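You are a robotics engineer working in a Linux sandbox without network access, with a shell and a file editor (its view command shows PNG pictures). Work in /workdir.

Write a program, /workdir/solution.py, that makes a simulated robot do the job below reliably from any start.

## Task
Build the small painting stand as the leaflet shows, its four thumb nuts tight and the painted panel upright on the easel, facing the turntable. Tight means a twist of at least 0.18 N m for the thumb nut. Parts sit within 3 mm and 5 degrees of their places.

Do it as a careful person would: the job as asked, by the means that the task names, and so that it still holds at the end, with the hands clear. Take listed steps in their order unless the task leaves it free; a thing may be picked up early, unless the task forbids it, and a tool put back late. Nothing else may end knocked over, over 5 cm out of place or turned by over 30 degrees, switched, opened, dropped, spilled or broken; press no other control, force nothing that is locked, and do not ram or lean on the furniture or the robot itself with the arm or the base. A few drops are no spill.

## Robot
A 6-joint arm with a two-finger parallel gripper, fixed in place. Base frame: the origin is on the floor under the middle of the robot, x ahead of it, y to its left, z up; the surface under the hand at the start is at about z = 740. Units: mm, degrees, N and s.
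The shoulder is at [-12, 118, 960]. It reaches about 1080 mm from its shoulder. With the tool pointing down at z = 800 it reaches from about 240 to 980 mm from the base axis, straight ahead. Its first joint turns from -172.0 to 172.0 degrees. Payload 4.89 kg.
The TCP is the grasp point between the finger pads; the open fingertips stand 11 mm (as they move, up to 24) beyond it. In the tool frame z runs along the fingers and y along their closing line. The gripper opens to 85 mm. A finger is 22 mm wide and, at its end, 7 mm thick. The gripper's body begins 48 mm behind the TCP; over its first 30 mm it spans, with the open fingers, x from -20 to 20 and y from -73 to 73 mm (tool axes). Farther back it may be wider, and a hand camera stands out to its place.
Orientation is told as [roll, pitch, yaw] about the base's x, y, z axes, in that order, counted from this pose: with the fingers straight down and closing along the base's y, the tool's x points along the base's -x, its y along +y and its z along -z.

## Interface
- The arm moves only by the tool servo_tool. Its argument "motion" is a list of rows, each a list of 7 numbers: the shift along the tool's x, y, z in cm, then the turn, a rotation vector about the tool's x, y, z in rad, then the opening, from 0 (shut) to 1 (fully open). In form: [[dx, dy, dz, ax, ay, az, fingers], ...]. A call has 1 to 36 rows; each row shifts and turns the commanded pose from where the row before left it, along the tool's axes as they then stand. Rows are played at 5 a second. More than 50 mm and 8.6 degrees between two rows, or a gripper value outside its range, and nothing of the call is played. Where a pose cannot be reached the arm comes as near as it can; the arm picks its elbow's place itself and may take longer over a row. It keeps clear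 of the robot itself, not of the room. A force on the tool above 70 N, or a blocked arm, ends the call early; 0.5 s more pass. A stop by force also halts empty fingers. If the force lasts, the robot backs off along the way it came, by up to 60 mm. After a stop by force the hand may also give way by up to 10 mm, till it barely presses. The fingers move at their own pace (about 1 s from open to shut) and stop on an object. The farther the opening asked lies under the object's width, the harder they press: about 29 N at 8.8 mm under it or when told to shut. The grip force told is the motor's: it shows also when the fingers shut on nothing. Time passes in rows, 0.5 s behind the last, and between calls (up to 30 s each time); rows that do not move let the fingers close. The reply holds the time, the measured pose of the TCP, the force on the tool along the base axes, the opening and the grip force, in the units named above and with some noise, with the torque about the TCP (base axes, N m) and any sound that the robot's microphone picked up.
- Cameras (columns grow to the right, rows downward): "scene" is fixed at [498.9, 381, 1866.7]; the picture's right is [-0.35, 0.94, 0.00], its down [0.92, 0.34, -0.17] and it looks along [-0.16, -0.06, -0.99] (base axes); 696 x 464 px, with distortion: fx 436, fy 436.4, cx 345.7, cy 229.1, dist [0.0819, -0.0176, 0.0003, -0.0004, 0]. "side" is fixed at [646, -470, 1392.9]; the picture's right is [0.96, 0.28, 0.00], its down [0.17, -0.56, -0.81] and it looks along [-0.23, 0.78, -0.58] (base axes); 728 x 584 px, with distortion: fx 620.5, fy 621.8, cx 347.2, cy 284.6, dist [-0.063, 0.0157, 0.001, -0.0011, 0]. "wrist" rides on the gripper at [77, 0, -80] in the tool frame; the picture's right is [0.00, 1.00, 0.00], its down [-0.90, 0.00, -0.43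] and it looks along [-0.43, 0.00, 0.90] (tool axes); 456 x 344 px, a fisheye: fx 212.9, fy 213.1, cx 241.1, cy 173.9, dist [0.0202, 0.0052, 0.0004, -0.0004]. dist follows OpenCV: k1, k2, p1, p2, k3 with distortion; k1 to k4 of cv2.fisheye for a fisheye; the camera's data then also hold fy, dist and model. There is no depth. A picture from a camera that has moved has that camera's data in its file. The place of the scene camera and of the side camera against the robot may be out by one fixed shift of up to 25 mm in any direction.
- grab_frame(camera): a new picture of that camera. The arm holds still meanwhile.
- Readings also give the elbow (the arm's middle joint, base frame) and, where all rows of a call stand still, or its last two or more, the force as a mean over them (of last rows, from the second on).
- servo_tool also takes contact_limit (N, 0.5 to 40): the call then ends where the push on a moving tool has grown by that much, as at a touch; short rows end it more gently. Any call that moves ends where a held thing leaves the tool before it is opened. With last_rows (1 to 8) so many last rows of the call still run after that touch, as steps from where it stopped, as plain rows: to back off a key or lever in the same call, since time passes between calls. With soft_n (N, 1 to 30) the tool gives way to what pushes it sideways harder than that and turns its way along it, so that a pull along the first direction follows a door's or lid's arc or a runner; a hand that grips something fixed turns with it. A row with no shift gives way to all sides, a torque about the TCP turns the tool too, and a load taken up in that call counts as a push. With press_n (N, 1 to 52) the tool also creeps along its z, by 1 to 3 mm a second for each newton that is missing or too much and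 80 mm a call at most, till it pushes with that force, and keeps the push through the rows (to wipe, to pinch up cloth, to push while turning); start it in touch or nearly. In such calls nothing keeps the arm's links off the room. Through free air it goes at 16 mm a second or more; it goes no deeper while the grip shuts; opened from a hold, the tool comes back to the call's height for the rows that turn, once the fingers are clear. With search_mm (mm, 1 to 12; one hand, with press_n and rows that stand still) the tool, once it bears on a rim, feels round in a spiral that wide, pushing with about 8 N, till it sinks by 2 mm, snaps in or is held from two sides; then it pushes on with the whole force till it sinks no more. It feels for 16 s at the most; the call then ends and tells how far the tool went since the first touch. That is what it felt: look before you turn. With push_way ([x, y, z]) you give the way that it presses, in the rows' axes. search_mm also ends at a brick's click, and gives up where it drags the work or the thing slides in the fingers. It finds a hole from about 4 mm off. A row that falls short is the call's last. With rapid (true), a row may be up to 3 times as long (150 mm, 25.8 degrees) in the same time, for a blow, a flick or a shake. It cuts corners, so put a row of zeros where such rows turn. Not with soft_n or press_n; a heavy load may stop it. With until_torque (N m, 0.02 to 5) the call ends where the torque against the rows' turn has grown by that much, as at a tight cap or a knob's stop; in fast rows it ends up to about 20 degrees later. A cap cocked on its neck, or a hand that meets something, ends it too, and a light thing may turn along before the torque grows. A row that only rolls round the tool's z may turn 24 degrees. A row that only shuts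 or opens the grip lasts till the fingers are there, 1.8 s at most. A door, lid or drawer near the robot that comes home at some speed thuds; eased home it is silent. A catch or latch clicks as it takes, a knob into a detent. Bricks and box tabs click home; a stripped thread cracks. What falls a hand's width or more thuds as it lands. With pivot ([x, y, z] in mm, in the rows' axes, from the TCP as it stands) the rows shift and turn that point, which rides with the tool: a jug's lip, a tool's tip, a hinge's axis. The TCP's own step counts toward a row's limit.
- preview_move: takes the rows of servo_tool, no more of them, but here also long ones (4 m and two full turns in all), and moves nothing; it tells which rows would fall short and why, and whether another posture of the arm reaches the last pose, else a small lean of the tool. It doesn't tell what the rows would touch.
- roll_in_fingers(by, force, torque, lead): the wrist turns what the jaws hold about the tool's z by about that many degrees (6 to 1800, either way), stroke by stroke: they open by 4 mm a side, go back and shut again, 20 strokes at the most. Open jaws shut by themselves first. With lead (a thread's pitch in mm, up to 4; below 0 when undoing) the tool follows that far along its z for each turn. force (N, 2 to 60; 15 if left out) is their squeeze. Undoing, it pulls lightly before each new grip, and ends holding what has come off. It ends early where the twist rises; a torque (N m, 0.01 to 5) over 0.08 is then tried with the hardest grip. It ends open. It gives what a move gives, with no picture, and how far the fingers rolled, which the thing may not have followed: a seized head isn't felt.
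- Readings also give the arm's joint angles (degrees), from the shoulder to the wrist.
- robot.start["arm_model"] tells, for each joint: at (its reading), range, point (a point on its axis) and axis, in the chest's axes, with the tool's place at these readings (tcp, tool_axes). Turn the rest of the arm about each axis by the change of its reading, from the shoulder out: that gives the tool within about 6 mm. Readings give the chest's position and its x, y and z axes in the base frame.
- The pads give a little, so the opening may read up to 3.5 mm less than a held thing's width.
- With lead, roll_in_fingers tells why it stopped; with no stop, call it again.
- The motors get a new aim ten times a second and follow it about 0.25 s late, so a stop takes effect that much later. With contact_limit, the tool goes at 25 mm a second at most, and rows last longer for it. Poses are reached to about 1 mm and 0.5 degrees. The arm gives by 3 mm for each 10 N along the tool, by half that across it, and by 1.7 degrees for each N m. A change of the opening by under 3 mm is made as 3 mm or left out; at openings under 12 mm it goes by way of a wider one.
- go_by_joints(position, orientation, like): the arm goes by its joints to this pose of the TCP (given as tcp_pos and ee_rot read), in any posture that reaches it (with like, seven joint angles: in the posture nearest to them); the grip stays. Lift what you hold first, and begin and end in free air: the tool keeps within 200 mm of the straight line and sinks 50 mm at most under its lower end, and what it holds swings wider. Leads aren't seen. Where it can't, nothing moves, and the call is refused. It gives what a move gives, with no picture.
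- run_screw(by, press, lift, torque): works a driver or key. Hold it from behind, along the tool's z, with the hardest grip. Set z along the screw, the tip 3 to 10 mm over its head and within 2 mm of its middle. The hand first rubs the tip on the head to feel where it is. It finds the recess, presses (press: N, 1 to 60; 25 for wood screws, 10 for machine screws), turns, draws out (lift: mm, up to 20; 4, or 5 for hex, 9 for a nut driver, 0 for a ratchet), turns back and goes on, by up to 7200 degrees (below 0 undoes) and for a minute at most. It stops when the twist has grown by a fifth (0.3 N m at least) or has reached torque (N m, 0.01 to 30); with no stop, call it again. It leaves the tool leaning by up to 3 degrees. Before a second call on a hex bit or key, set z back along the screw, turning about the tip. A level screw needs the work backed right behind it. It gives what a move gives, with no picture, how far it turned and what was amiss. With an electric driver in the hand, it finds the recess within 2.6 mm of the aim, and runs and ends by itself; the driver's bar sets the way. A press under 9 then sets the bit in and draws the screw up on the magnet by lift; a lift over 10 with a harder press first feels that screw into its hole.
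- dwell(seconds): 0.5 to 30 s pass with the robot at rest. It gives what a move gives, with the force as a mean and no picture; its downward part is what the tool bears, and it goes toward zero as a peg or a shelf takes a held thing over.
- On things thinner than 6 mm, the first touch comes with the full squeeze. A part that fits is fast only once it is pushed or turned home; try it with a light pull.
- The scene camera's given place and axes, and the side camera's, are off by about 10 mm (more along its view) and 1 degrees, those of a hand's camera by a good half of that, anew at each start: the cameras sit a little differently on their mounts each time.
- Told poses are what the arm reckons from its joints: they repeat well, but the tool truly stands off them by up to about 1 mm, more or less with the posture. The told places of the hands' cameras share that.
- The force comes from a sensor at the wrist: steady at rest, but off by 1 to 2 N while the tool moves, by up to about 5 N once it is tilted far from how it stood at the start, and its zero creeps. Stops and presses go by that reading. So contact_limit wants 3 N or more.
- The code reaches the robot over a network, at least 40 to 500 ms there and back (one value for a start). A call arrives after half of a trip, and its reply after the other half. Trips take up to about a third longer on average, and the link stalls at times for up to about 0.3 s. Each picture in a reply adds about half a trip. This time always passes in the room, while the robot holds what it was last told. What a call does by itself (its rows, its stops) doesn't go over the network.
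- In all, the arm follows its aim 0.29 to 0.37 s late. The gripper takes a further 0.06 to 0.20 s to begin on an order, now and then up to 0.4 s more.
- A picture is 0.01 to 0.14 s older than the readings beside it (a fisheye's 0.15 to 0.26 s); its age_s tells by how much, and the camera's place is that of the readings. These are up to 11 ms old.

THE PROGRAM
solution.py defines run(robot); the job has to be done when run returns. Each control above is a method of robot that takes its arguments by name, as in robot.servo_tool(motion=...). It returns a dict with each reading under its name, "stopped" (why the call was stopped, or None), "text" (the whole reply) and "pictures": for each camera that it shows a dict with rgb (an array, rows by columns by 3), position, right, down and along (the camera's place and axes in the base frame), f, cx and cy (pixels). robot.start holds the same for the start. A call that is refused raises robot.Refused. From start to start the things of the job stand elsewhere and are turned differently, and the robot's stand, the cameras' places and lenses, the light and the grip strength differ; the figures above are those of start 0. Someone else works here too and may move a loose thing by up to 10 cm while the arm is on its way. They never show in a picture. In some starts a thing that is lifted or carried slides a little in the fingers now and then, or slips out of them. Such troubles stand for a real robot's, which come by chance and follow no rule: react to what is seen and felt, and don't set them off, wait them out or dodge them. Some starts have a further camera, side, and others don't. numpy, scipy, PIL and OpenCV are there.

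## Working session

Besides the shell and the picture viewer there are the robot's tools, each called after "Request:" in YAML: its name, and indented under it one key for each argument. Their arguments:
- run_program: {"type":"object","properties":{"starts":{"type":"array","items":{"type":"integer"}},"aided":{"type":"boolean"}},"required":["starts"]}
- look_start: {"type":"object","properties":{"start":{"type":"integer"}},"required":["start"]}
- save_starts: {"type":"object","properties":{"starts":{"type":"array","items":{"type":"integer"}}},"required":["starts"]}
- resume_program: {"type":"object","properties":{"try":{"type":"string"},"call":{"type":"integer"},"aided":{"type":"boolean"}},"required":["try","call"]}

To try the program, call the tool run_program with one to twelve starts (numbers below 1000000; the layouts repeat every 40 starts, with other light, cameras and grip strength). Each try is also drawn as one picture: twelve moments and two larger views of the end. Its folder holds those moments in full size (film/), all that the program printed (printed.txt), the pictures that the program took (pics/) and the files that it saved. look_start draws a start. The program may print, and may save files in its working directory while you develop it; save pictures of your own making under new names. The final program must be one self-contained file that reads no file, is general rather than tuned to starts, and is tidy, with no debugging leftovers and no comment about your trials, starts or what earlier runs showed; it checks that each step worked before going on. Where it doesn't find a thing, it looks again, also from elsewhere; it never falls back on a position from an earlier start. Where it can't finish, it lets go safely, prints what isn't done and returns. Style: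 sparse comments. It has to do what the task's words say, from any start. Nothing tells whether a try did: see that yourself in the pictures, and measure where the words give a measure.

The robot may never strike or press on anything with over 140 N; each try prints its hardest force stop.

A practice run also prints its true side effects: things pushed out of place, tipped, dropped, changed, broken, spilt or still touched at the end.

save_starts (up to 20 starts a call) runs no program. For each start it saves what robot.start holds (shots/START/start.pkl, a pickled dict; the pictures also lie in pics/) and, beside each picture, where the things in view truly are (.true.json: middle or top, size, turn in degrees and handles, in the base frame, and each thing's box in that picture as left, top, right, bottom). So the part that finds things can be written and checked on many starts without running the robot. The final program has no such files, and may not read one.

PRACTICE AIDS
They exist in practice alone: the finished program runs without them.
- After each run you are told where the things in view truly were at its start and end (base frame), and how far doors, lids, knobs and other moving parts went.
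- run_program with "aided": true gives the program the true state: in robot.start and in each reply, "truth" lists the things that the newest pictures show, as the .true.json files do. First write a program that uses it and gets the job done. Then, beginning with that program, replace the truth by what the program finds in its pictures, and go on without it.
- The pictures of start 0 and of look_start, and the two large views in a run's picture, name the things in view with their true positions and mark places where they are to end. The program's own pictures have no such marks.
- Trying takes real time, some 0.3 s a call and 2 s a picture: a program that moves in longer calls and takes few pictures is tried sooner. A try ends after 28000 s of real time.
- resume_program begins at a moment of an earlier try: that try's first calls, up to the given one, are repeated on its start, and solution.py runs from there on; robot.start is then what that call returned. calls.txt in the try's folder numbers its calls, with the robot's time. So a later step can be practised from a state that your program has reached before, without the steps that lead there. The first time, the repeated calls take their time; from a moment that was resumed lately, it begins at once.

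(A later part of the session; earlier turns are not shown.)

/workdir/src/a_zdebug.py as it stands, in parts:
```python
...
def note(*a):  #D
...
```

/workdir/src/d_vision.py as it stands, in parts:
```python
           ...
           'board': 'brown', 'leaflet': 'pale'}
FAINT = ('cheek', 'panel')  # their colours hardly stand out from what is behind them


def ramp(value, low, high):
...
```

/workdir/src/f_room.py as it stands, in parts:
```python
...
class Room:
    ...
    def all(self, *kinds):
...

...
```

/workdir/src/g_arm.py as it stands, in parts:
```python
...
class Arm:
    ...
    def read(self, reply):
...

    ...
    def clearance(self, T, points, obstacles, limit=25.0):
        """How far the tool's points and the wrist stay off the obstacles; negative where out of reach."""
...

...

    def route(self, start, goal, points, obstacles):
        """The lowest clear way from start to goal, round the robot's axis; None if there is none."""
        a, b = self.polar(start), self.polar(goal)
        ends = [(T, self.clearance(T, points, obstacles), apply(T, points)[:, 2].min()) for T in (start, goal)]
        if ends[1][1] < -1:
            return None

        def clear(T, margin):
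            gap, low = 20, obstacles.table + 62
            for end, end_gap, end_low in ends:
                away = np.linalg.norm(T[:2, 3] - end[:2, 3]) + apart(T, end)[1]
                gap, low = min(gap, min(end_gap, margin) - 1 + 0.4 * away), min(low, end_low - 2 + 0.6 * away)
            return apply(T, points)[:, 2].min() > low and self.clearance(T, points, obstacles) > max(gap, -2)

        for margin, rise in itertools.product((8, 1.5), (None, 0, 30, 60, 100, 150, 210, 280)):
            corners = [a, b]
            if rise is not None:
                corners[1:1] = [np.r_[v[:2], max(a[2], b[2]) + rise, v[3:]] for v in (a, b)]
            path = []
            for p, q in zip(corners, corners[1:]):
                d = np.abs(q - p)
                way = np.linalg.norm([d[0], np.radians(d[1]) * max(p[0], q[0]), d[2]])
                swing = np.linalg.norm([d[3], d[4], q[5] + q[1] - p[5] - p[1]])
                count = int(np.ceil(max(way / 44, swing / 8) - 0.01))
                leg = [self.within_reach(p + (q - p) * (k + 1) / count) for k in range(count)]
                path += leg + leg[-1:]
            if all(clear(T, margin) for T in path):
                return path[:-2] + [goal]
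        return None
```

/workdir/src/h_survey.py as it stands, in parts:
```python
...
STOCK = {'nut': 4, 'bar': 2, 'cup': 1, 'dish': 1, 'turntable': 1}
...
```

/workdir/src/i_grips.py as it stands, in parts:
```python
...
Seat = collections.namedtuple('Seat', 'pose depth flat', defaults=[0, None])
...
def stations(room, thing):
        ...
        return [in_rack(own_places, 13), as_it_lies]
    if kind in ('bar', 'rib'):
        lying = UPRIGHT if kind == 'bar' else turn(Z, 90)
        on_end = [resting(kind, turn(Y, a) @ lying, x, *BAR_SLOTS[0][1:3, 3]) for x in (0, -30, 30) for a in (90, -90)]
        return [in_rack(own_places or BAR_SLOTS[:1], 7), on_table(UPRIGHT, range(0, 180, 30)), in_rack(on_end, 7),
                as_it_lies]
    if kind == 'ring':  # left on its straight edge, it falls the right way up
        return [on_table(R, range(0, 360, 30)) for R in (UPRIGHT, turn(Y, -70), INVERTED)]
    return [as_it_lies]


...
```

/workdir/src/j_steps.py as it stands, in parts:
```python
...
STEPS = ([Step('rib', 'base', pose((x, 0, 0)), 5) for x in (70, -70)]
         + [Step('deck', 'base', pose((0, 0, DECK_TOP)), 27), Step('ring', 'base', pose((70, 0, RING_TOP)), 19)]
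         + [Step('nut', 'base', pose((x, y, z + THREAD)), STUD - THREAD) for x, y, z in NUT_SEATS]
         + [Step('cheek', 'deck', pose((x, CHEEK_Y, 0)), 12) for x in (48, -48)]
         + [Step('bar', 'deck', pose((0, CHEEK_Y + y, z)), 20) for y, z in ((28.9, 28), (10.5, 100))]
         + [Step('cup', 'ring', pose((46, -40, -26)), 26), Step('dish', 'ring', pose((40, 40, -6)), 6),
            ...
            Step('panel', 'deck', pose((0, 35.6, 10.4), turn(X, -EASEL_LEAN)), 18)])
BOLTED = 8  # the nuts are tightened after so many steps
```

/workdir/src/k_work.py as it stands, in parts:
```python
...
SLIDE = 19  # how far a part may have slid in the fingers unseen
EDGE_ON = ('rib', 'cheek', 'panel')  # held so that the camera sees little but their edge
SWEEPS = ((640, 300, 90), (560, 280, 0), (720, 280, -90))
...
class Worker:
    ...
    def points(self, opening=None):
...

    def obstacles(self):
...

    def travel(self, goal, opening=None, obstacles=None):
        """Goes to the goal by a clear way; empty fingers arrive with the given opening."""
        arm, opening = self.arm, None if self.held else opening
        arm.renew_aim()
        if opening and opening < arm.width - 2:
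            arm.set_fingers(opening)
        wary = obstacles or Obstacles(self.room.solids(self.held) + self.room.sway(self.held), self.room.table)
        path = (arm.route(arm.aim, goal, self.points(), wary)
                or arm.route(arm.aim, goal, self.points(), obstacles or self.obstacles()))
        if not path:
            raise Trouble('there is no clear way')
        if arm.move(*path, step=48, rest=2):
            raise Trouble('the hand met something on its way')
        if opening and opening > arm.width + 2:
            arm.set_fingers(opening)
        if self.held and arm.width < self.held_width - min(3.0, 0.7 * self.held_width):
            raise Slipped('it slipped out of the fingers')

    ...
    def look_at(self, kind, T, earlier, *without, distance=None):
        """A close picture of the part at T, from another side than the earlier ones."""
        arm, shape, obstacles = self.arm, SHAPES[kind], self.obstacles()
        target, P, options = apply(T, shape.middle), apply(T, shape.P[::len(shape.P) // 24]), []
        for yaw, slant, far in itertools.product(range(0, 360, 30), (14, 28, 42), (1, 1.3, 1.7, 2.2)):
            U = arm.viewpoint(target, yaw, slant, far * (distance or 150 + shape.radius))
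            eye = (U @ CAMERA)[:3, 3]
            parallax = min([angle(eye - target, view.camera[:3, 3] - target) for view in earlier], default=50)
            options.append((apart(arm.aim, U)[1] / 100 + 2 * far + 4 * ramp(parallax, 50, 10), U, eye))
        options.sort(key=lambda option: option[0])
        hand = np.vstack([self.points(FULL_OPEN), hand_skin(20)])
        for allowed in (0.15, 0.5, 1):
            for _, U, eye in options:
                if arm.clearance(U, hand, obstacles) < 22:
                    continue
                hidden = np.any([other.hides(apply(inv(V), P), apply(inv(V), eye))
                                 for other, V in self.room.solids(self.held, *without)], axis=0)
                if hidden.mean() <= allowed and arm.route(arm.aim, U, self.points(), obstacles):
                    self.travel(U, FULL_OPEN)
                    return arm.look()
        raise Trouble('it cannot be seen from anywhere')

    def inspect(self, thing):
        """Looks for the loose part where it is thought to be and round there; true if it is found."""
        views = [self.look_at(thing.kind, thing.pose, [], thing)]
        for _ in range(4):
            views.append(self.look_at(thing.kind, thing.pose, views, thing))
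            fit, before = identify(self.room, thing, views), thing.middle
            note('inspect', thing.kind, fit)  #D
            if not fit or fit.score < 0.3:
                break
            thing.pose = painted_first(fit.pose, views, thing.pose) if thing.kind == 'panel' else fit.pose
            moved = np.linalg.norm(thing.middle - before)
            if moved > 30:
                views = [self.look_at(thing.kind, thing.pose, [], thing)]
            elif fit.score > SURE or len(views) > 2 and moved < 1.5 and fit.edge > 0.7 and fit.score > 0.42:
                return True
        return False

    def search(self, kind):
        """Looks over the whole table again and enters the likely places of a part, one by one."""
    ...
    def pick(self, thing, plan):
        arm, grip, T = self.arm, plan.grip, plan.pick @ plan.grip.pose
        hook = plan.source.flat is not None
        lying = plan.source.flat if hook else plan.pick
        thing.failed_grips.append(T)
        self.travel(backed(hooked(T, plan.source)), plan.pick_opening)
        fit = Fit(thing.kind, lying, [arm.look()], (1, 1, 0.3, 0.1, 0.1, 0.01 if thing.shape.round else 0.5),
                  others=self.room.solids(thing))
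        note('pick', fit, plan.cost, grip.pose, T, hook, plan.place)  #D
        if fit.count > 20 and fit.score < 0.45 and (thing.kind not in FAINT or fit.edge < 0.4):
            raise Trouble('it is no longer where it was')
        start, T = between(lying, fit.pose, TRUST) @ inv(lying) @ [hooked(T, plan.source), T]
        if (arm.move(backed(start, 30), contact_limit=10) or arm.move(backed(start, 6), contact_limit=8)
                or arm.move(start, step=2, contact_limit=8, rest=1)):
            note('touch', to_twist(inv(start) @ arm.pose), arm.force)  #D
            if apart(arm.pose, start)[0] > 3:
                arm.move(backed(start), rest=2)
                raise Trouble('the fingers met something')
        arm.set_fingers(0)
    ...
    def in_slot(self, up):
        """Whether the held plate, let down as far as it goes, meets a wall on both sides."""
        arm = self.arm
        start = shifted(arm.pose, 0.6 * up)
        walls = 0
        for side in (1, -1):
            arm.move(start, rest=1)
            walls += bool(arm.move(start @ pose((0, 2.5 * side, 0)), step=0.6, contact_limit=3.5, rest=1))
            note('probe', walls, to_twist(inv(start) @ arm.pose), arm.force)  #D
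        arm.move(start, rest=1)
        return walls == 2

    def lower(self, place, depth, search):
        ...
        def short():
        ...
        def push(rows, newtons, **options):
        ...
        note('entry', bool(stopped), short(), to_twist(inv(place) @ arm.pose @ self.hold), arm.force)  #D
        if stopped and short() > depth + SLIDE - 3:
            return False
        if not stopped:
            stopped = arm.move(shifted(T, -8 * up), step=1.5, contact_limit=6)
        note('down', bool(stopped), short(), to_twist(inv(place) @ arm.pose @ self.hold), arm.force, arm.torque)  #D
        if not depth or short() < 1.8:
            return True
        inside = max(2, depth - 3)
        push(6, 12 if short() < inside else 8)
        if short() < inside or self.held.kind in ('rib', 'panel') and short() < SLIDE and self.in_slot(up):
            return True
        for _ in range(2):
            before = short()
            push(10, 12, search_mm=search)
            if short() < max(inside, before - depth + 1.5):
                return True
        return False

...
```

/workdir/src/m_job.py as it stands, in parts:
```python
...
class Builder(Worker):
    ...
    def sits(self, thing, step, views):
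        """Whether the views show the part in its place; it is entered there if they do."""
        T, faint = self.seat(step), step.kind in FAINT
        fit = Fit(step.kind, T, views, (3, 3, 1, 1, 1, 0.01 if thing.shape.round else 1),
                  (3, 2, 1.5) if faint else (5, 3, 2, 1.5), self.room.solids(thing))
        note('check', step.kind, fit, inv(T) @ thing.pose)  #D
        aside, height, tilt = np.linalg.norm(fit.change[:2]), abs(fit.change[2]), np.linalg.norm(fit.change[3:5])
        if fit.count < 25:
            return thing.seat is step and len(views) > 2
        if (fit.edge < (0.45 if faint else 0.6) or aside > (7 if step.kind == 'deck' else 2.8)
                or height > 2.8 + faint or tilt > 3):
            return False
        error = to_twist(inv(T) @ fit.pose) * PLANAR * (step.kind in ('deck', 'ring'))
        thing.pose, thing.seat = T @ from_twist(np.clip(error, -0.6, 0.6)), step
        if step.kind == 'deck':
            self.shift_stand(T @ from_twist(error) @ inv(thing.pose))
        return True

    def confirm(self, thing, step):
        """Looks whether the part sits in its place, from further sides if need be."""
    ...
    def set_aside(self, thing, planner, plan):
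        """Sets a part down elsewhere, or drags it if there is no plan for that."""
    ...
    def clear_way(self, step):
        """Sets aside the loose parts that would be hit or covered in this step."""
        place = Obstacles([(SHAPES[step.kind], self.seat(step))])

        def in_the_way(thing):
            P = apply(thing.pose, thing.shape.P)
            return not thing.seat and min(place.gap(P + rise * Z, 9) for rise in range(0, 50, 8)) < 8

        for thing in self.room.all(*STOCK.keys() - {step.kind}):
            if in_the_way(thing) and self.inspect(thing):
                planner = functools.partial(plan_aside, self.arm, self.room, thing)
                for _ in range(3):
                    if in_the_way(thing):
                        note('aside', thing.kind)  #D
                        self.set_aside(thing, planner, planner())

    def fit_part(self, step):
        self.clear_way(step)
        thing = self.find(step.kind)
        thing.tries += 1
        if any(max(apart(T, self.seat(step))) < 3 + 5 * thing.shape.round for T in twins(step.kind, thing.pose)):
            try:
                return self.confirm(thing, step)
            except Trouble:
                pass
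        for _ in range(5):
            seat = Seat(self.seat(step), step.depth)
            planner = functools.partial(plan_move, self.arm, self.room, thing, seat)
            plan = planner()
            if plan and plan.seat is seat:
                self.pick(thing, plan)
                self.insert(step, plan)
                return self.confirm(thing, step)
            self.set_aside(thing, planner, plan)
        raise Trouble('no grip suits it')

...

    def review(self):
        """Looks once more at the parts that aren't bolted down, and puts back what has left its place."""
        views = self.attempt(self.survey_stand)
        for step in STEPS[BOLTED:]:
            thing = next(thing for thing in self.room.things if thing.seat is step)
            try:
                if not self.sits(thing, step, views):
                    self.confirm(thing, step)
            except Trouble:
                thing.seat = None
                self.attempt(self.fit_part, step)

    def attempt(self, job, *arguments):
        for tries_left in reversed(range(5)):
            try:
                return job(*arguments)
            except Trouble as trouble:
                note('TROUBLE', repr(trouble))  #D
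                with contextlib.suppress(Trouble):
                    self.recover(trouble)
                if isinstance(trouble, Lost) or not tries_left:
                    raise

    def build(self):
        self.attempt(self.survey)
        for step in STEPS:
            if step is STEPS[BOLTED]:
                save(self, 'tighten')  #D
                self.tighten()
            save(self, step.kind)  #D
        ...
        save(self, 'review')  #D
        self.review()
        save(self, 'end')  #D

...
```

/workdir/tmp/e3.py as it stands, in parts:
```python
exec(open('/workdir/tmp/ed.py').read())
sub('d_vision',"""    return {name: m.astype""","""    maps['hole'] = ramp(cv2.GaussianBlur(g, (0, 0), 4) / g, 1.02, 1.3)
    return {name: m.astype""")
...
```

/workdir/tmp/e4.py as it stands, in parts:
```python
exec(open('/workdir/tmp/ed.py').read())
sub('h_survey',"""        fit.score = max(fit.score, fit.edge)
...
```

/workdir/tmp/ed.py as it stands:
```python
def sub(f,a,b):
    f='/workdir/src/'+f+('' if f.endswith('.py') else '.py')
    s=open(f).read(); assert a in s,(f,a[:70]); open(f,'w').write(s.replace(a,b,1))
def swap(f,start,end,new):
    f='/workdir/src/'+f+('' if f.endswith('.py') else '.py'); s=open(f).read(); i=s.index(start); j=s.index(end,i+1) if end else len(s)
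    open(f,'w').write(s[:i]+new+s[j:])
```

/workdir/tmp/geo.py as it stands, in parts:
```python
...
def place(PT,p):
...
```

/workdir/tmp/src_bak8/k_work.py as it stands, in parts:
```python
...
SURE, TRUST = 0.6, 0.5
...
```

```bash
cd /workdir && python3 - <<'E'
exec(open('tmp/ed.py').read())
sub('d_vision',"""FAINT = ('cheek', 'panel')  # their colours hardly stand out from what is behind them
""","""FAINT = ('cheek', 'panel')  # their colours hardly stand out from what is behind them
GLOSSY = ('cup', 'dish')  # they mirror the table, which softens their outlines
""")
sub('k_work',"""            elif fit.score > SURE or len(views) > 2 and moved < 1.5 and fit.edge > 0.7 and fit.score > 0.42:
                return True
""","""            elif fit.score > SURE or moved < 1.5 and fit.score > 0.4 and len(views) > (2 if fit.edge > 0.7 else 3):
                if fit.score > SURE or fit.edge > 0.7 or thing.kind in GLOSSY:
                    return True
""")
swap('k_work',"            elif fit.score > SURE or moved","        return False\n\n    def search","""                continue
            clear = len(views) > 2 and fit.edge > 0.7 or len(views) > 3 and thing.kind in GLOSSY
            if fit.score > SURE or clear and moved < 1.5 and fit.score > 0.4:
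                return True
""")
sub('k_work',"""        if fit.count > 20 and fit.score < 0.45 and (thing.kind not in FAINT or fit.edge < 0.4):
""","""        gone = fit.score < (0.35 if thing.kind in GLOSSY else 0.45) and (thing.kind not in FAINT or fit.edge < 0.4)
        if gone and fit.count > 20:
""")
sub('k_work',"""        inside = max(2, depth - 3)
        push(6, 12 if short() < inside else 8)
        if short() < inside or self.held.kind in ('rib', 'panel') and short() < SLIDE and self.in_slot(up):
            return True
""","""        inside = 2.4 if self.held.kind == 'nut' else max(2, depth - 3)
        push(6, 12 if short() < inside else 8)
        if short() < inside or short() < MAY_BE_IN.get(self.held.kind, 0) and self.in_slot(up):
            return True
""")
sub('k_work',"""EDGE_ON =""","""MAY_BE_IN = {'rib': SLIDE, 'panel': SLIDE, 'nut': 5}  # stopped no higher than this, a part is felt for walls round it
EDGE_ON =""")
sub('k_work','"""Whether the held plate, let down','"""Whether the held part, let down')
sub('k_work',"""        path = (arm.route(arm.aim, goal, self.points(), wary)
                or arm.route(arm.aim, goal, self.points(), obstacles or self.obstacles()))
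""","""        sag = SLIDE if self.held and not self.held.shape.round else 0
        path = (arm.route(arm.aim, goal, self.points(), wary, sag)
                or arm.route(arm.aim, goal, self.points(), wary)
                or arm.route(arm.aim, goal, self.points(), obstacles or self.obstacles()))
""")
sub('g_arm',"def route(self, start, goal, points, obstacles):","def route(self, start, goal, points, obstacles, berth=0):")
sub('g_arm',"gap, low = 20, obstacles.table + 62","gap, low = 20 + berth, obstacles.table + 62 + berth")
sub('g_arm',"self.clearance(T, points, obstacles) > max(gap, -2)","self.clearance(T, points, obstacles, 25 + berth) > max(gap, -2)")
sub('m_job',"""        if (fit.edge < (0.45 if faint else 0.6) or aside > (7 if step.kind == 'deck' else 2.8)
                or height > 2.8 + faint or tilt > 3):
            return False
""","""        seen = fit.score > 0.42 if step.kind in GLOSSY else fit.edge > (0.45 if faint else 0.6)
        if not seen or aside > (7 if step.kind == 'deck' else 2.8) or height > 2.8 + faint or tilt > 3:
            return False
""")
sub('m_job',"""        for thing in self.room.all(*STOCK.keys() - {step.kind}):
            if in_the_way(thing) and self.inspect(thing):
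                planner = functools.partial(plan_aside, self.arm, self.room, thing)
                for _ in range(3):
                    if in_the_way(thing):
                        note('aside', thing.kind)  #D
                        self.set_aside(thing, planner, planner())
""","""        for thing in filter(in_the_way, self.room.all('deck', *STOCK)):
            if thing.kind == step.kind:
                thing.tries = -1  # to be taken first
            elif not self.inspect(thing):
                self.room.things.remove(thing)
            else:
                planner = functools.partial(plan_aside, self.arm, self.room, thing)
                for _ in range(3):
                    if in_the_way(thing):
                        note('aside', thing.kind)  #D
                        self.set_aside(thing, planner, planner())
""")
sub('m_job',"""    def fit_part(self, step):
        self.clear_way(step)
""","""    def fit_part(self, step):
        if step.kind == 'deck':
            self.clear_way(RIBS[0])
            self.review(RIBS)
        self.clear_way(step)
""")
swap('m_job',"    def review(self):","    def attempt(",'''    def review(self, steps, views=()):
        """Looks once more at the parts of the steps, and puts back what has left its place."""
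        for step in steps:
            thing = next((thing for thing in self.room.things if thing.seat is step), None)
            if thing:
                with contextlib.suppress(Trouble):
                    if not self.sits(thing, step, views):
                        self.confirm(thing, step)
                    continue
                thing.seat = None
            self.attempt(self.fit_part, step)

''')
sub('m_job',"        self.review()\n","        self.review(STEPS[BOLTED:], self.attempt(self.survey_stand))\n")
sub('j_steps',"BOLTED = 8","RIBS = STEPS[:2]\nBOLTED = 8")
sub('i_grips',"""    return [as_it_lies]
""","""    return [[Seat(rest.pose) for rest in room.all('deck rest')], as_it_lies]
""")
E
sed -n '/def inspect/,/def search/p' src/k_work.py
```

```text
    def inspect(self, thing):
        """Looks for the loose part where it is thought to be and round there; true if it is found."""
        views = [self.look_at(thing.kind, thing.pose, [], thing)]
        for _ in range(4):
            views.append(self.look_at(thing.kind, thing.pose, views, thing))
            fit, before = identify(self.room, thing, views), thing.middle
            note('inspect', thing.kind, fit)  #D
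            if not fit or fit.score < 0.3:
                break
            thing.pose = painted_first(fit.pose, views, thing.pose) if thing.kind == 'panel' else fit.pose
            moved = np.linalg.norm(thing.middle - before)
            if moved > 30:
                views = [self.look_at(thing.kind, thing.pose, [], thing)]
                continue
            clear = len(views) > 2 and fit.edge > 0.7 or len(views) > 3 and thing.kind in GLOSSY
            if fit.score > SURE or clear and moved < 1.5 and fit.score > 0.4:
                return True
        return False

    def search(self, kind):
```

```bash
cd /workdir && cat build.sh final.sh && ./build.sh && wc -l src/*.py solution.py && python3 -c "import solution"
```

```text
#!/bin/sh
# ./build.sh [extra file]  -> solution.py
cd /workdir
cat src/[a-y]_*.py $1 > solution.py
python3 -m py_compile solution.py
#!/bin/sh
# the program without debugging lines -> $1 (default solution.py)
cd /workdir
cat src/[a-y]_*.py | grep -v '#D$' > ${1:-solution.py}
python3 -m py_compile ${1:-solution.py}
   241 src/a_geom.py
    24 src/a_zdebug.py
    51 src/b_parts.py
    46 src/base0.py
    95 src/c_hand.py
    42 src/cam0.py
   252 src/d_vision.py
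    71 src/e_scan.py
    69 src/f_room.py
   162 src/g_arm.py
   312 src/h_survey.py
   295 src/i_grips.py
    15 src/j_steps.py
   332 src/k_work.py
   291 src/m_job.py
  2210 solution.py
  4508 total
```

```bash
cd /workdir && cat src/m_job.py
```

```text
# ---------------------------------------------------------------- the job

PITCH, NUT_GRIP, NUT_OPENING = 1.0, 28.4, 36
SNUG, JAMMED, TIGHT = 0.07, 0.15, (0.26, 0.22, 0.195)
PLANAR = np.array([1, 1, 0, 0, 0, 1])


class Builder(Worker):
    tight = False

    def seat(self, step):
        return self.room.all(step.support)[0].pose @ step.seat

    def built(self):
        return [thing for thing in self.room.things if thing.seat or thing.kind == 'base']

    def shift_stand(self, change):
        for thing in self.built():
            thing.pose = rigid(change @ thing.pose)

    def follow_stand(self, views, wide=False):
        """Refits the stand's top plate and moves all that is built along with it; false if it is not there."""
        room, built = self.room, self.built()
        plate = next((deck for deck in room.all('deck') if deck.seat), room.all('base')[0])
        around = room.solids(self.held, *built)
        if self.held:
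            around += [(self.held.shape, view.tool @ self.hold) for view in views]
        guesses = [plate.pose]
        if wide:
            chart = Chart(views, plate.middle, 300, 3.0)
            guesses += [T if T[:3, 0] @ plate.pose[:3, 0] > 0 else T @ HALF_TURN
                        for _, T in chart.peaks(plate.kind, UPRIGHT, plate.pose[2, 3] - 8, 2)]

        def fitted(T):
            on_it = [(shape, T @ inv(plate.pose) @ U) for shape, U in room.solids(plate, *set(room.things) - set(built))]
            return Fit(plate.kind, T, views, (2 + 6 * wide, 2 + 6 * wide, 0.5, 0.02, 0.02, 1 + 4 * wide),
                       (9, 7, 5, 3, 2, 1.5) if wide else (2.5, 1.5, 1.5), around + on_it)

        fit = max(map(fitted, guesses), key=lambda fit: fit.edge)
        note('stand', plate.kind, fit)  #D
        if fit.count < 60:
            return not wide
        change = to_twist(inv(plate.pose) @ fit.pose) * PLANAR
        shift = np.linalg.norm(change[:2])
        if fit.edge < 0.45 + 0.1 * wide or shift > 1.5 and not wide:
            return False
        self.shift_stand(plate.pose @ from_twist(change * (1 if wide or shift > 0.8 else TRUST)) @ inv(plate.pose))
        return True

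    def find_stand(self):
        base, views = self.room.all('base')[0], []
        for _ in range(3):
            views.append(self.look_at('base', shifted(base.pose, 30 * Z), views, base, *self.room.all('deck')))
            if len(views) > 1 and self.follow_stand(views, wide=True):
                return
        raise Trouble('the stand is not to be seen')

    def insert(self, step, plan):
        on_stand = inv(self.seat(step)) @ plan.place
        for just_found, search in enumerate((3, 4, 4, 6)):
            if just_found:
                self.find_stand()
            if self.follow_stand([self.hover(self.seat(step) @ on_stand, step.depth)]) or just_found:
                if self.lower(self.seat(step) @ on_stand, step.depth, search):
                    return self.release(plan.place_opening)
                self.arm.move(shifted(self.arm.aim, (step.depth + SLIDE) * upward(plan.place)), step=10, rest=2)
        raise Trouble('it does not go in')

    def sits(self, thing, step, views):
        """Whether the views show the part in its place; it is entered there if they do."""
        T, faint = self.seat(step), step.kind in FAINT
        fit = Fit(step.kind, T, views, (3, 3, 1, 1, 1, 0.01 if thing.shape.round else 1),
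                  (3, 2, 1.5) if faint else (5, 3, 2, 1.5), self.room.solids(thing))
        note('check', step.kind, fit, inv(T) @ thing.pose)  #D
        aside, height, tilt = np.linalg.norm(fit.change[:2]), abs(fit.change[2]), np.linalg.norm(fit.change[3:5])
        if fit.count < 25:
            return thing.seat is step and len(views) > 2
        seen = fit.score > 0.42 if step.kind in GLOSSY else fit.edge > (0.45 if faint else 0.6)
        if not seen or aside > (7 if step.kind == 'deck' else 2.8) or height > 2.8 + faint or tilt > 3:
            return False
        error = to_twist(inv(T) @ fit.pose) * PLANAR * (step.kind in ('deck', 'ring'))
        thing.pose, thing.seat = T @ from_twist(np.clip(error, -0.6, 0.6)), step
        if step.kind == 'deck':
            self.shift_stand(T @ from_twist(error) @ inv(thing.pose))
        return True

    def confirm(self, thing, step):
        """Looks whether the part sits in its place, from further sides if need be."""
        views = [self.arm.look()]
        if step.kind != 'deck' and not self.follow_stand(views):
            self.find_stand()
        while not self.sits(thing, step, views):
            if len(views) == 3:
                raise Trouble('it does not sit in its place')
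            views.append(self.look_at(step.kind, self.seat(step), views, thing))

    def set_aside(self, thing, planner, plan):
        """Sets a part down elsewhere, or drags it if there is no plan for that."""
        if plan:
            self.pick(thing, plan)
            self.set_down(plan.place, plan.seat.depth, plan.place_opening)
        else:
            self.drag(thing, planner)
        if not self.inspect(thing):
            raise Trouble(f'the {thing.kind} is not where it was put')

    def clear_way(self, step):
        """Sets aside the loose parts that would be hit or covered in this step."""
        place = Obstacles([(SHAPES[step.kind], self.seat(step))])

        def in_the_way(thing):
            P = apply(thing.pose, thing.shape.P)
            return not thing.seat and min(place.gap(P + rise * Z, 9) for rise in range(0, 50, 8)) < 8

        for thing in filter(in_the_way, self.room.all('deck', *STOCK)):
            if thing.kind == step.kind:
                thing.tries = -1  # to be taken first
            elif not self.inspect(thing):
                self.room.things.remove(thing)
            else:
                planner = functools.partial(plan_aside, self.arm, self.room, thing)
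                for _ in range(3):
                    if in_the_way(thing):
                        note('aside', thing.kind)  #D
                        self.set_aside(thing, planner, planner())

    def fit_part(self, step):
        if step.kind == 'deck':
            self.clear_way(RIBS[0])
            self.review(RIBS)
        self.clear_way(step)
        thing = self.find(step.kind)
        thing.tries += 1
        if any(max(apart(T, self.seat(step))) < 3 + 5 * thing.shape.round for T in twins(step.kind, thing.pose)):
            try:
                return self.confirm(thing, step)
            except Trouble:
                pass
        for _ in range(5):
            seat = Seat(self.seat(step), step.depth)
            planner = functools.partial(plan_move, self.arm, self.room, thing, seat)
            plan = planner()
            if plan and plan.seat is seat:
                self.pick(thing, plan)
                self.insert(step, plan)
                return self.confirm(thing, step)
            self.set_aside(thing, planner, plan)
        raise Trouble('no grip suits it')

    def reach_nut(self, nut):
        """Puts the open fingers round a nut on its stud; returns the angle that they are free to turn."""
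        arm, skin = self.arm, hand_skin(NUT_OPENING)
        T = tool_pose(apply(nut.pose, (0, 0, NUT_GRIP)), heading(nut.pose[:3, 3]))
        last_joint = arm.linkage.solve(T)[0][5]
        around = Obstacles(self.room.solids(*self.room.all('base', 'deck', 'ring', 'nut', 'rib')))
        poses = [T @ pose(R=turn(Z, q - last_joint)) for q in range(-160, 161, 5)]
        gaps = [arm.clearance(U, skin, around) for U in poses]
        strokes = [(least, [k for k, _ in run]) for least in (3, 5, 8, 14)
                   for clear, run in itertools.groupby(enumerate(gaps), lambda gap: gap[1] > least) if clear]
        _, stroke = max(strokes, key=lambda s: np.sqrt(s[0]) * (len(s[1]) - 1), default=(0, []))
        if len(stroke) < 4:
            raise Trouble('there is no room to turn it')
        self.travel(backed(poses[stroke[0]], 35), NUT_OPENING)
        if arm.move(poses[stroke[0]], contact_limit=8, rest=1):
            raise Trouble('the fingers met something')
        return 5 * (len(stroke) - 1)

    def gap_under(self, nut):
        return nut.pose[2, 3] - self.seat(nut.seat)[2, 3] + THREAD

    def turn_nut(self, nut, degrees, torque, step):
        """Turns a nut stroke by stroke; returns how far it went and whether it took the torque."""
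        arm, stroke = self.arm, min(self.reach_nut(nut), 35 * step)
        start, top, total, firm = arm.aim, nut.pose[2, 3], 0, False
        while total < degrees - 10 and not firm:
            if total:
                arm.play(arm.rolling(-stroke))
                arm.move(shifted(start, (nut.pose[2, 3] - top) * Z), rest=1)
            arm.set_fingers(0)
            if abs(arm.width - 25) > 3:
                raise Trouble('the fingers missed a nut')
            before = arm.reply['joint angles'][6]
            rows = arm.rolling(min(stroke, degrees - total), step) + [arm.row()]
            firm = 'torque' in (arm.play(rows, until_torque=torque) or '')
            turned = arm.reply['joint angles'][6] - before
            note('turn', turned, arm.force, arm.torque * 10, arm.width) if firm or step < 20 else 0  #D
            if not firm and turned < min(stroke, degrees - total) - 10:
                raise Trouble('the hand could not turn')
            total += turned
            nut.pose = shifted(nut.pose, -Z * min(PITCH * turned / 360, self.gap_under(nut) + 0.5))
            arm.set_fingers(NUT_OPENING)
        arm.aim, arm.aim_known = arm.pose, False
        arm.move(backed(arm.aim, 35), rest=1)
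        note('turned', torque, total, firm, self.gap_under(nut))  #D
        return total, firm

    def run_down(self, nut):
        degrees = (self.gap_under(nut) - 0.4) / PITCH * 360
        if degrees > 20 and self.turn_nut(nut, degrees, JAMMED, 23)[1] and self.gap_under(nut) > 1.5:
            raise Trouble('a nut jams on its thread')

    def make_snug(self, nut):
        if not self.turn_nut(nut, 720, SNUG, 8)[1]:
            raise Trouble('a nut does not come down')

    def draw_up(self, nut):
        """Turns a snug nut until it takes the torque, or a smaller one where the fingers slip; returns the turn."""
        total = 0
        for torque in TIGHT:
            turned, firm = self.turn_nut(nut, 150, torque, 2)
            total += turned
            if firm:
                return total
        raise Trouble('a nut does not take the torque')

    def tighten(self):
        """Runs all four nuts down and then draws them up crosswise: one alone would lever the deck up."""
        nuts = [nut for k in (4, 7, 5, 6) for nut in self.room.all('nut') if nut.seat is STEPS[k]]
        for job in (self.run_down, self.make_snug):
            for nut in nuts:
                self.attempt(job, nut)
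        for done in range(1, 6):
            turned = max([self.attempt(self.draw_up, nut) for nut in nuts])
            if done > 1 and turned < (8 if done == 2 else 35):
                break
        self.tight = True

    def survey_stand(self):
        deck, views = self.room.all('deck')[0], []
        for _ in range(3):
            views.append(self.look_at('deck', deck.pose, views, *self.built(), distance=280))
        if not self.follow_stand(views):
            self.find_stand()
        return views

    def review(self, steps, views=()):
        """Looks once more at the parts of the steps, and puts back what has left its place."""
        for step in steps:
            thing = next((thing for thing in self.room.things if thing.seat is step), None)
            if thing:
                with contextlib.suppress(Trouble):
                    if not self.sits(thing, step, views):
                        self.confirm(thing, step)
                    continue
                thing.seat = None
            self.attempt(self.fit_part, step)

    def attempt(self, job, *arguments):
        for tries_left in reversed(range(5)):
            try:
                return job(*arguments)
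            except Trouble as trouble:
                note('TROUBLE', repr(trouble))  #D
                with contextlib.suppress(Trouble):
                    self.recover(trouble)
                if isinstance(trouble, Lost) or not tries_left:
                    raise

    def build(self):
        self.attempt(self.survey)
        for step in STEPS:
            if step is STEPS[BOLTED]:
                save(self, 'tighten')  #D
                self.tighten()
            save(self, step.kind)  #D
            self.attempt(self.fit_part, step)
        save(self, 'review')  #D
        self.review(STEPS[BOLTED:], self.attempt(self.survey_stand))
        save(self, 'end')  #D

    def undone(self):
        missing = collections.Counter(step.kind for step in STEPS
                                      if not any(thing.seat is step for thing in self.room.things))
        return [f'fitting {count} x {kind}' for kind, count in missing.items()] + ['tightening the nuts'] * (not self.tight)

    def park(self):
        self.travel(from_polar((560, heading(self.arm.pose[:3, 3]), self.room.table + 340, 0, 0, 0)), FULL_OPEN)


def run(robot):
    robot = Spy(robot)  #D
    builder = Builder(robot)
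    try:
        builder.build()
        print('The painting stand is built.')
    except Trouble as trouble:
        print(f'Stopped, as {trouble}. Not done: {", ".join(builder.undone() or ["the last check"])}.')
    with contextlib.suppress(Trouble):
        builder.park()
```

```bash
cd /workdir && cat src/k_work.py
```

```text
# ---------------------------------------------------------------- looking, picking and placing

TABLE, TALLEST = 740, 190
TRUST = 0.5
SLIDE = 19  # how far a part may have slid in the fingers unseen
MAY_BE_IN = {'rib': SLIDE, 'panel': SLIDE, 'nut': 5}  # stopped no higher than this, a part is felt for walls round it
EDGE_ON = ('rib', 'cheek', 'panel')  # held so that the camera sees little but their edge
SWEEPS = ((640, 300, 90), (560, 280, 0), (720, 280, -90))


def cheek_slide(view, T):
    """How far a held cheek has slid down, told by its dark top notch between the fingers."""
    near_edge = 21 if apply(inv(T), view.camera[:3, 3])[1] > 10 else -1
    marks = [(0, near_edge, z) for z in range(110, 119)] + [(0, y, 120) for y in range(6, 15)]
    slides = np.arange(-6, SLIDE + 3, 0.5)
    light = np.log(sample(view.light, view.project(apply(T, marks) - slides[:, None, None] * Z)).sum(-1) + 0.01)
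    contrast = light[:, :9].mean(1) - light[:, 9:].mean(1)
    slide = slides[contrast.argmax()]
    return slide if contrast.max() > 1.5 and abs(slide) > 3 else 0


class Worker:
    def __init__(self, robot):
        self.arm = Arm(robot)
        self.room = Room(TABLE)
        self.held = self.hold = self.held_width = self.origin = None
        self.sweeps = itertools.cycle(SWEEPS)

    def points(self, opening=None):
        if self.held:
            return np.vstack([hand_skin(self.arm.width), apply(self.hold, self.held.shape.P)])
        return hand_skin(opening or self.arm.width)

    def obstacles(self):
        return Obstacles(self.room.solids(self.held), self.room.table)

    def travel(self, goal, opening=None, obstacles=None):
        """Goes to the goal by a clear way; empty fingers arrive with the given opening."""
        arm, opening = self.arm, None if self.held else opening
        arm.renew_aim()
        if opening and opening < arm.width - 2:
            arm.set_fingers(opening)
        wary = obstacles or Obstacles(self.room.solids(self.held) + self.room.sway(self.held), self.room.table)
        sag = SLIDE if self.held and not self.held.shape.round else 0
        path = (arm.route(arm.aim, goal, self.points(), wary, sag)
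                or arm.route(arm.aim, goal, self.points(), wary)
                or arm.route(arm.aim, goal, self.points(), obstacles or self.obstacles()))
        if not path:
            raise Trouble('there is no clear way')
        if arm.move(*path, step=48, rest=2):
            raise Trouble('the hand met something on its way')
        if opening and opening > arm.width + 2:
            arm.set_fingers(opening)
        if self.held and arm.width < self.held_width - min(3.0, 0.7 * self.held_width):
            raise Slipped('it slipped out of the fingers')

    def sweep(self, azimuth, radius, height, roll):
        """Pictures of the whole work area, from above all that stands there."""
        views = []
        for offset in sorted(np.linspace(-41, 49, 8), reverse=heading(self.arm.aim[:3, 3]) >= azimuth - 10):
            self.travel(from_polar((radius, azimuth + offset, self.room.table + height, 0, 0, roll)), FULL_OPEN)
            views.append(self.arm.look())
        return views

    def survey(self):
        arm, room = self.arm, self.room
        room.things.clear()
        azimuth, above = heading(arm.pose[:3, 3]), Obstacles([], room.table + TALLEST)
        for offset in (0, -30, 30, -60, 60, None):
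            view = arm.look()
            peaks = Chart([view], view.tool[:3, 3], 600, 4.0).peaks('base', UPRIGHT, room.table + 3, 3)
            fits = [Fit('base', T, [view], (15, 15, 15, 1.5, 1.5, 5), (8, 5, 3, 2)) for _, T in peaks]
            fits = [fit for fit in fits if fit.edge * min(1, fit.count / 280) > 0.8]
            if fits:
                break
            if offset is None:
                raise Trouble('the base plate is not to be seen')
            self.travel(from_polar((640, azimuth + offset, room.table + 420, 0, 8, 0)), obstacles=above)
        base = best(fits).pose
        azimuth = heading(base[:3, 3])
        views = self.sweep(azimuth, *next(self.sweeps))
        for yaw, slant in ((70, 55), (20, 5), (-50, 50), (-110, 10), (-170, 35)):
            T = arm.viewpoint(base[:3, 3], azimuth + yaw, slant, (350 - slant) / np.cos(np.radians(slant)))
            if arm.route(arm.aim, T, self.points(), above):
                self.travel(T, obstacles=above)
                views.append(arm.look())
        take_stock(room, views, base)
        base, close = room.all('base')[0], []
        for _ in range(3):
            close.append(self.look_at('base', base.pose, close, base, distance=160))
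        bodies = [(thing.kind, thing.pose) for thing in room.all('base', 'deck')]
        note('fix', arm.mount.fix, base.pose)  #D
        base.pose = levelled(calibrate(arm.mount, bodies, views + close)[0][0])
        note('fix', arm.mount.fix, base.pose)  #D

    def look_at(self, kind, T, earlier, *without, distance=None):
        """A close picture of the part at T, from another side than the earlier ones."""
        arm, shape, obstacles = self.arm, SHAPES[kind], self.obstacles()
        target, P, options = apply(T, shape.middle), apply(T, shape.P[::len(shape.P) // 24]), []
        for yaw, slant, far in itertools.product(range(0, 360, 30), (14, 28, 42), (1, 1.3, 1.7, 2.2)):
            U = arm.viewpoint(target, yaw, slant, far * (distance or 150 + shape.radius))
            eye = (U @ CAMERA)[:3, 3]
            parallax = min([angle(eye - target, view.camera[:3, 3] - target) for view in earlier], default=50)
            options.append((apart(arm.aim, U)[1] / 100 + 2 * far + 4 * ramp(parallax, 50, 10), U, eye))
        options.sort(key=lambda option: option[0])
        hand = np.vstack([self.points(FULL_OPEN), hand_skin(20)])
        for allowed in (0.15, 0.5, 1):
            for _, U, eye in options:
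                if arm.clearance(U, hand, obstacles) < 22:
                    continue
                hidden = np.any([other.hides(apply(inv(V), P), apply(inv(V), eye))
                                 for other, V in self.room.solids(self.held, *without)], axis=0)
                if hidden.mean() <= allowed and arm.route(arm.aim, U, self.points(), obstacles):
                    self.travel(U, FULL_OPEN)
                    return arm.look()
        raise Trouble('it cannot be seen from anywhere')

    def inspect(self, thing):
        """Looks for the loose part where it is thought to be and round there; true if it is found."""
        views = [self.look_at(thing.kind, thing.pose, [], thing)]
        for _ in range(4):
            views.append(self.look_at(thing.kind, thing.pose, views, thing))
            fit, before = identify(self.room, thing, views), thing.middle
            note('inspect', thing.kind, fit)  #D
            if not fit or fit.score < 0.3:
                break
            thing.pose = painted_first(fit.pose, views, thing.pose) if thing.kind == 'panel' else fit.pose
            moved = np.linalg.norm(thing.middle - before)
            if moved > 30:
                views = [self.look_at(thing.kind, thing.pose, [], thing)]
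                continue
            clear = len(views) > 2 and fit.edge > 0.7 or len(views) > 3 and thing.kind in GLOSSY
            if fit.score > SURE or clear and moved < 1.5 and fit.score > 0.4:
                return True
        return False

    def search(self, kind):
        """Looks over the whole table again and enters the likely places of a part, one by one."""
        room = self.room
        middle = room.all('base')[0].middle
        for sweep in SWEEPS:
            chart = Chart(self.sweep(heading(middle), *sweep), unit(middle * (1, 1, 0)) * 580, 620, 2.5)
            racked = [max(leaning(room, kind, room.all('rack')[0].pose @ T, chart.views), key=lambda fit: fit.edge)
                      for other, T in RACK_PLACES if other == kind]
            fits = on_deck(room, chart.views) if kind == 'cheek' else []
            fits += find_loose(room, chart, kind, 5 + len(room.all(kind)))
            tried = []
            for fit in [fit for fit in racked if fit.edge > 0.6] + [fit for fit in fits if fit.score > 0.35]:
                p = apply(fit.pose, SHAPES[kind].middle)
                if len(tried) < 4 and all(np.linalg.norm(p - q) > 35 for q in tried) and not intrudes(room, fit):
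                    tried.append(p)
                    note('candidate', kind, fit)  #D
                    yield room.add(kind, fit.pose)

    def find(self, kind):
        """A loose part of the kind, seen from close by; the one with the most room above it comes first."""
        def awkward(thing):
            return thing.tries, -Obstacles(self.room.solids(thing)).gap(thing.middle[None] + (0, 0, 90), 90)

        known = sorted((thing for thing in self.room.all(kind) if not thing.seat), key=awkward)
        for thing in itertools.chain(known, self.search(kind)):
            if np.hypot(*thing.middle[:2]) < 1080 and self.inspect(thing):
                return thing
            self.room.things.remove(thing)
        raise Lost('it is not to be found')

    def pick(self, thing, plan):
        arm, grip, T = self.arm, plan.grip, plan.pick @ plan.grip.pose
        hook = plan.source.flat is not None
        lying = plan.source.flat if hook else plan.pick
        thing.failed_grips.append(T)
        self.travel(backed(hooked(T, plan.source)), plan.pick_opening)
        fit = Fit(thing.kind, lying, [arm.look()], (1, 1, 0.3, 0.1, 0.1, 0.01 if thing.shape.round else 0.5),
                  others=self.room.solids(thing))
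        note('pick', fit, plan.cost, grip.pose, T, hook, plan.place)  #D
        gone = fit.score < (0.35 if thing.kind in GLOSSY else 0.45) and (thing.kind not in FAINT or fit.edge < 0.4)
        if gone and fit.count > 20:
            raise Trouble('it is no longer where it was')
        start, T = between(lying, fit.pose, TRUST) @ inv(lying) @ [hooked(T, plan.source), T]
        if (arm.move(backed(start, 30), contact_limit=10) or arm.move(backed(start, 6), contact_limit=8)
                or arm.move(start, step=2, contact_limit=8, rest=1)):
            note('touch', to_twist(inv(start) @ arm.pose), arm.force)  #D
            if apart(arm.pose, start)[0] > 3:
                arm.move(backed(start), rest=2)
                raise Trouble('the fingers met something')
        arm.set_fingers(0)
        note('pinch', arm.width, arm.squeeze, arm.force, arm.torque) if hook else 0  #D
        if hook:
            arm.move(T, step=8, rest=2)
        arm.play([arm.row()] * 2)
        note('grip', arm.width, arm.squeeze, arm.force, to_twist(inv(T) @ arm.pose))  #D
        if not -3.8 < arm.width - grip.width < 1.5:
            arm.set_fingers(max(plan.pick_opening, arm.width + 6))
            arm.move(backed(T), rest=2)
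            raise Trouble('the grip missed it')
        thing.failed_grips.pop()
        error = to_twist(inv(arm.pose) @ T) * (1, 0, 1, 0, 1, 0)
        self.held, self.hold, self.held_width = thing, from_twist(error) @ inv(grip.pose), arm.width
        sunk = self.room.floor(thing.middle, thing) - apply(fit.pose, thing.shape.P)[:, 2].min()
        self.origin = (plan.pick if hook else fit.pose), sunk * (sunk > 3), plan.pick_opening
        arm.move(shifted(T, 15 * upward(plan.pick)), step=8)
        arm.move(shifted(T, 35 * upward(plan.pick)))

    def drag(self, thing, planner):
        """Slides a part that cannot be gripped where it is to where it can."""
        arm, found = self.arm, plan_drag(self.arm, self.room, thing, planner)
        if not found:
            raise Trouble(f'there is no room to grip the {thing.kind}')
        T, shift = found
        note('drag', T, shift)  #D
        arm.set_fingers(0)
        self.travel(shifted(T, 40 * Z))
        arm.move(shifted(T, 10 * Z), contact_limit=5) or arm.move(shifted(T, -25 * Z), step=1.5, contact_limit=4)
        note('touch', arm.pose, arm.force)  #D
        start, down = arm.pose, [float(v) for v in -arm.pose[2, :3]]
        arm.play([arm.row()] * 3, press_n=6, push_way=down)
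        count = int(np.linalg.norm(shift) / 6)
        rows = [arm.row(np.r_[shift @ arm.pose[:3, :3] / count, 0, 0, 0])] * count + [arm.row()]
        arm.play(rows, press_n=6, push_way=down, contact_limit=20)
        thing.pose = shifted(thing.pose, (arm.pose - start)[:3, 3] * (1, 1, 0))
        note('dragged', arm.pose, arm.force, said(arm.reply))  #D
        arm.move(shifted(arm.aim, 40 * Z), rest=2)

    def measure_hold(self, view):
        """Finds how the part really sits in the fingers; it may have slid there."""
        kind, pads, T = self.held.kind, view.tool @ pose((0, 0, 16)), view.tool @ self.hold
        if kind == 'cheek' and T[2, 2] > 0.9 and view.tool[2, 2] < -0.9:
            self.hold = inv(view.tool) @ shifted(T, -cheek_slide(view, T) * Z)
            note('slide', cheek_slide(view, T))  #D
        if kind in EDGE_ON:
            return

        def fitted(slide, sigma, reaches):
            return Fit(kind, shifted(T, -slide * Z), [view], sigma, reaches, about=pads)

        fit = fitted(0, (1, 0.7, 0.03, 0.1, 0.2, 0.3), (6, 4, 3, 2, 1.5))
        slid = max((fitted(slide, (1.5, 0.7, 1.5, 0.3, 0.3 if self.held.shape.round else 2, 0.4), (5, 3, 2, 1.5))
                    for slide in (0, 4, 8)), key=lambda fit: fit.edge)
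        note('hold', fit, slid, to_twist(inv(T) @ slid.pose))  #D
        if slid.edge > fit.edge + 0.15 or slid.edge > max(0.7, fit.edge) and max(apart(fit.pose, slid.pose)) > 2.5:
            self.hold = inv(view.tool) @ slid.pose
        elif fit.edge > 0.5:
            self.hold = between(self.hold, inv(view.tool) @ fit.pose, 1 if max(abs(fit.change)) > 1.5 else TRUST)

    def in_slot(self, up):
        """Whether the held part, let down as far as it goes, meets a wall on both sides."""
        arm = self.arm
        start = shifted(arm.pose, 0.6 * up)
        walls = 0
        for side in (1, -1):
            arm.move(start, rest=1)
            walls += bool(arm.move(start @ pose((0, 2.5 * side, 0)), step=0.6, contact_limit=3.5, rest=1))
            note('probe', walls, to_twist(inv(start) @ arm.pose), arm.force)  #D
        arm.move(start, rest=1)
        return walls == 2

    def lower(self, place, depth, search):
        """Lets the held part down into its place, feeling for the opening where it meets a rim; true if it is in."""
        arm, up = self.arm, upward(place)
        T = place @ inv(self.hold)

        def short():
            return (arm.pose[:3, 3] - T[:3, 3]) @ up

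        def push(rows, newtons, **options):
            way = [float(v) for v in -up @ arm.pose[:3, :3]]
            arm.play([arm.row()] * rows, press_n=newtons, push_way=way, **options)
            note('push', options, said(arm.reply), short(), to_twist(inv(place) @ arm.pose @ self.hold), arm.force)  #D

        stopped = arm.move(shifted(T, (depth + 4) * up), contact_limit=8, rest=2)
        note('entry', bool(stopped), short(), to_twist(inv(place) @ arm.pose @ self.hold), arm.force)  #D
        if stopped and short() > depth + SLIDE - 3:
            return False
        if not stopped:
            stopped = arm.move(shifted(T, -8 * up), step=1.5, contact_limit=6)
        note('down', bool(stopped), short(), to_twist(inv(place) @ arm.pose @ self.hold), arm.force, arm.torque)  #D
        if not depth or short() < 1.8:
            return True
        inside = 2.4 if self.held.kind == 'nut' else max(2, depth - 3)
        push(6, 12 if short() < inside else 8)
        if short() < inside or short() < MAY_BE_IN.get(self.held.kind, 0) and self.in_slot(up):
            return True
        for _ in range(2):
            before = short()
            push(10, 12, search_mm=search)
            if short() < max(inside, before - depth + 1.5):
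                return True
        return False

    def release(self, opening):
        arm, thing = self.arm, self.held
        thing.pose, self.held = arm.pose @ self.hold, None
        arm.set_fingers(opening)
        arm.move(backed(arm.aim), rest=2)

    def hover(self, place, depth):
        """Carries the held part to just above its place and takes a picture there."""
        self.travel(shifted(place, (depth + SLIDE) * upward(place)) @ inv(self.hold))
        view = self.arm.look()
        self.measure_hold(view)
        return view

    def set_down(self, place, depth, opening):
        self.hover(place, depth)
        if not self.lower(place, depth, 3):
            self.arm.move(shifted(self.arm.aim, (depth + SLIDE) * upward(place)), rest=2)
            raise Trouble('it cannot be set down')
        self.release(opening)

    def recover(self, trouble):
        """Leaves the hand empty and in free air."""
        arm = self.arm
        if self.held and not isinstance(trouble, Slipped):
            try:
                return self.set_down(*self.origin)
            except Slipped:
                pass
            except Trouble:
                drop = apply(arm.aim, self.points())[:, 2].min() - self.room.table
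                with contextlib.suppress(Trouble):
                    arm.move(shifted(arm.aim, -drop * Z), contact_limit=5)
        thing, self.held = self.held, None
        if thing:
            thing.pose, thing.tries = arm.pose @ self.hold, thing.tries - 1
            thing.pose = resting(thing.kind, thing.pose[:3, :3], *thing.middle[:2], self.room.floor(thing.middle, thing))
        if arm.opening < arm.width + 2:
            arm.set_fingers(arm.width + 12)
        arm.move(shifted(arm.aim, 50 * Z), contact_limit=15, rest=2)
        if thing:
            self.inspect(thing)
```

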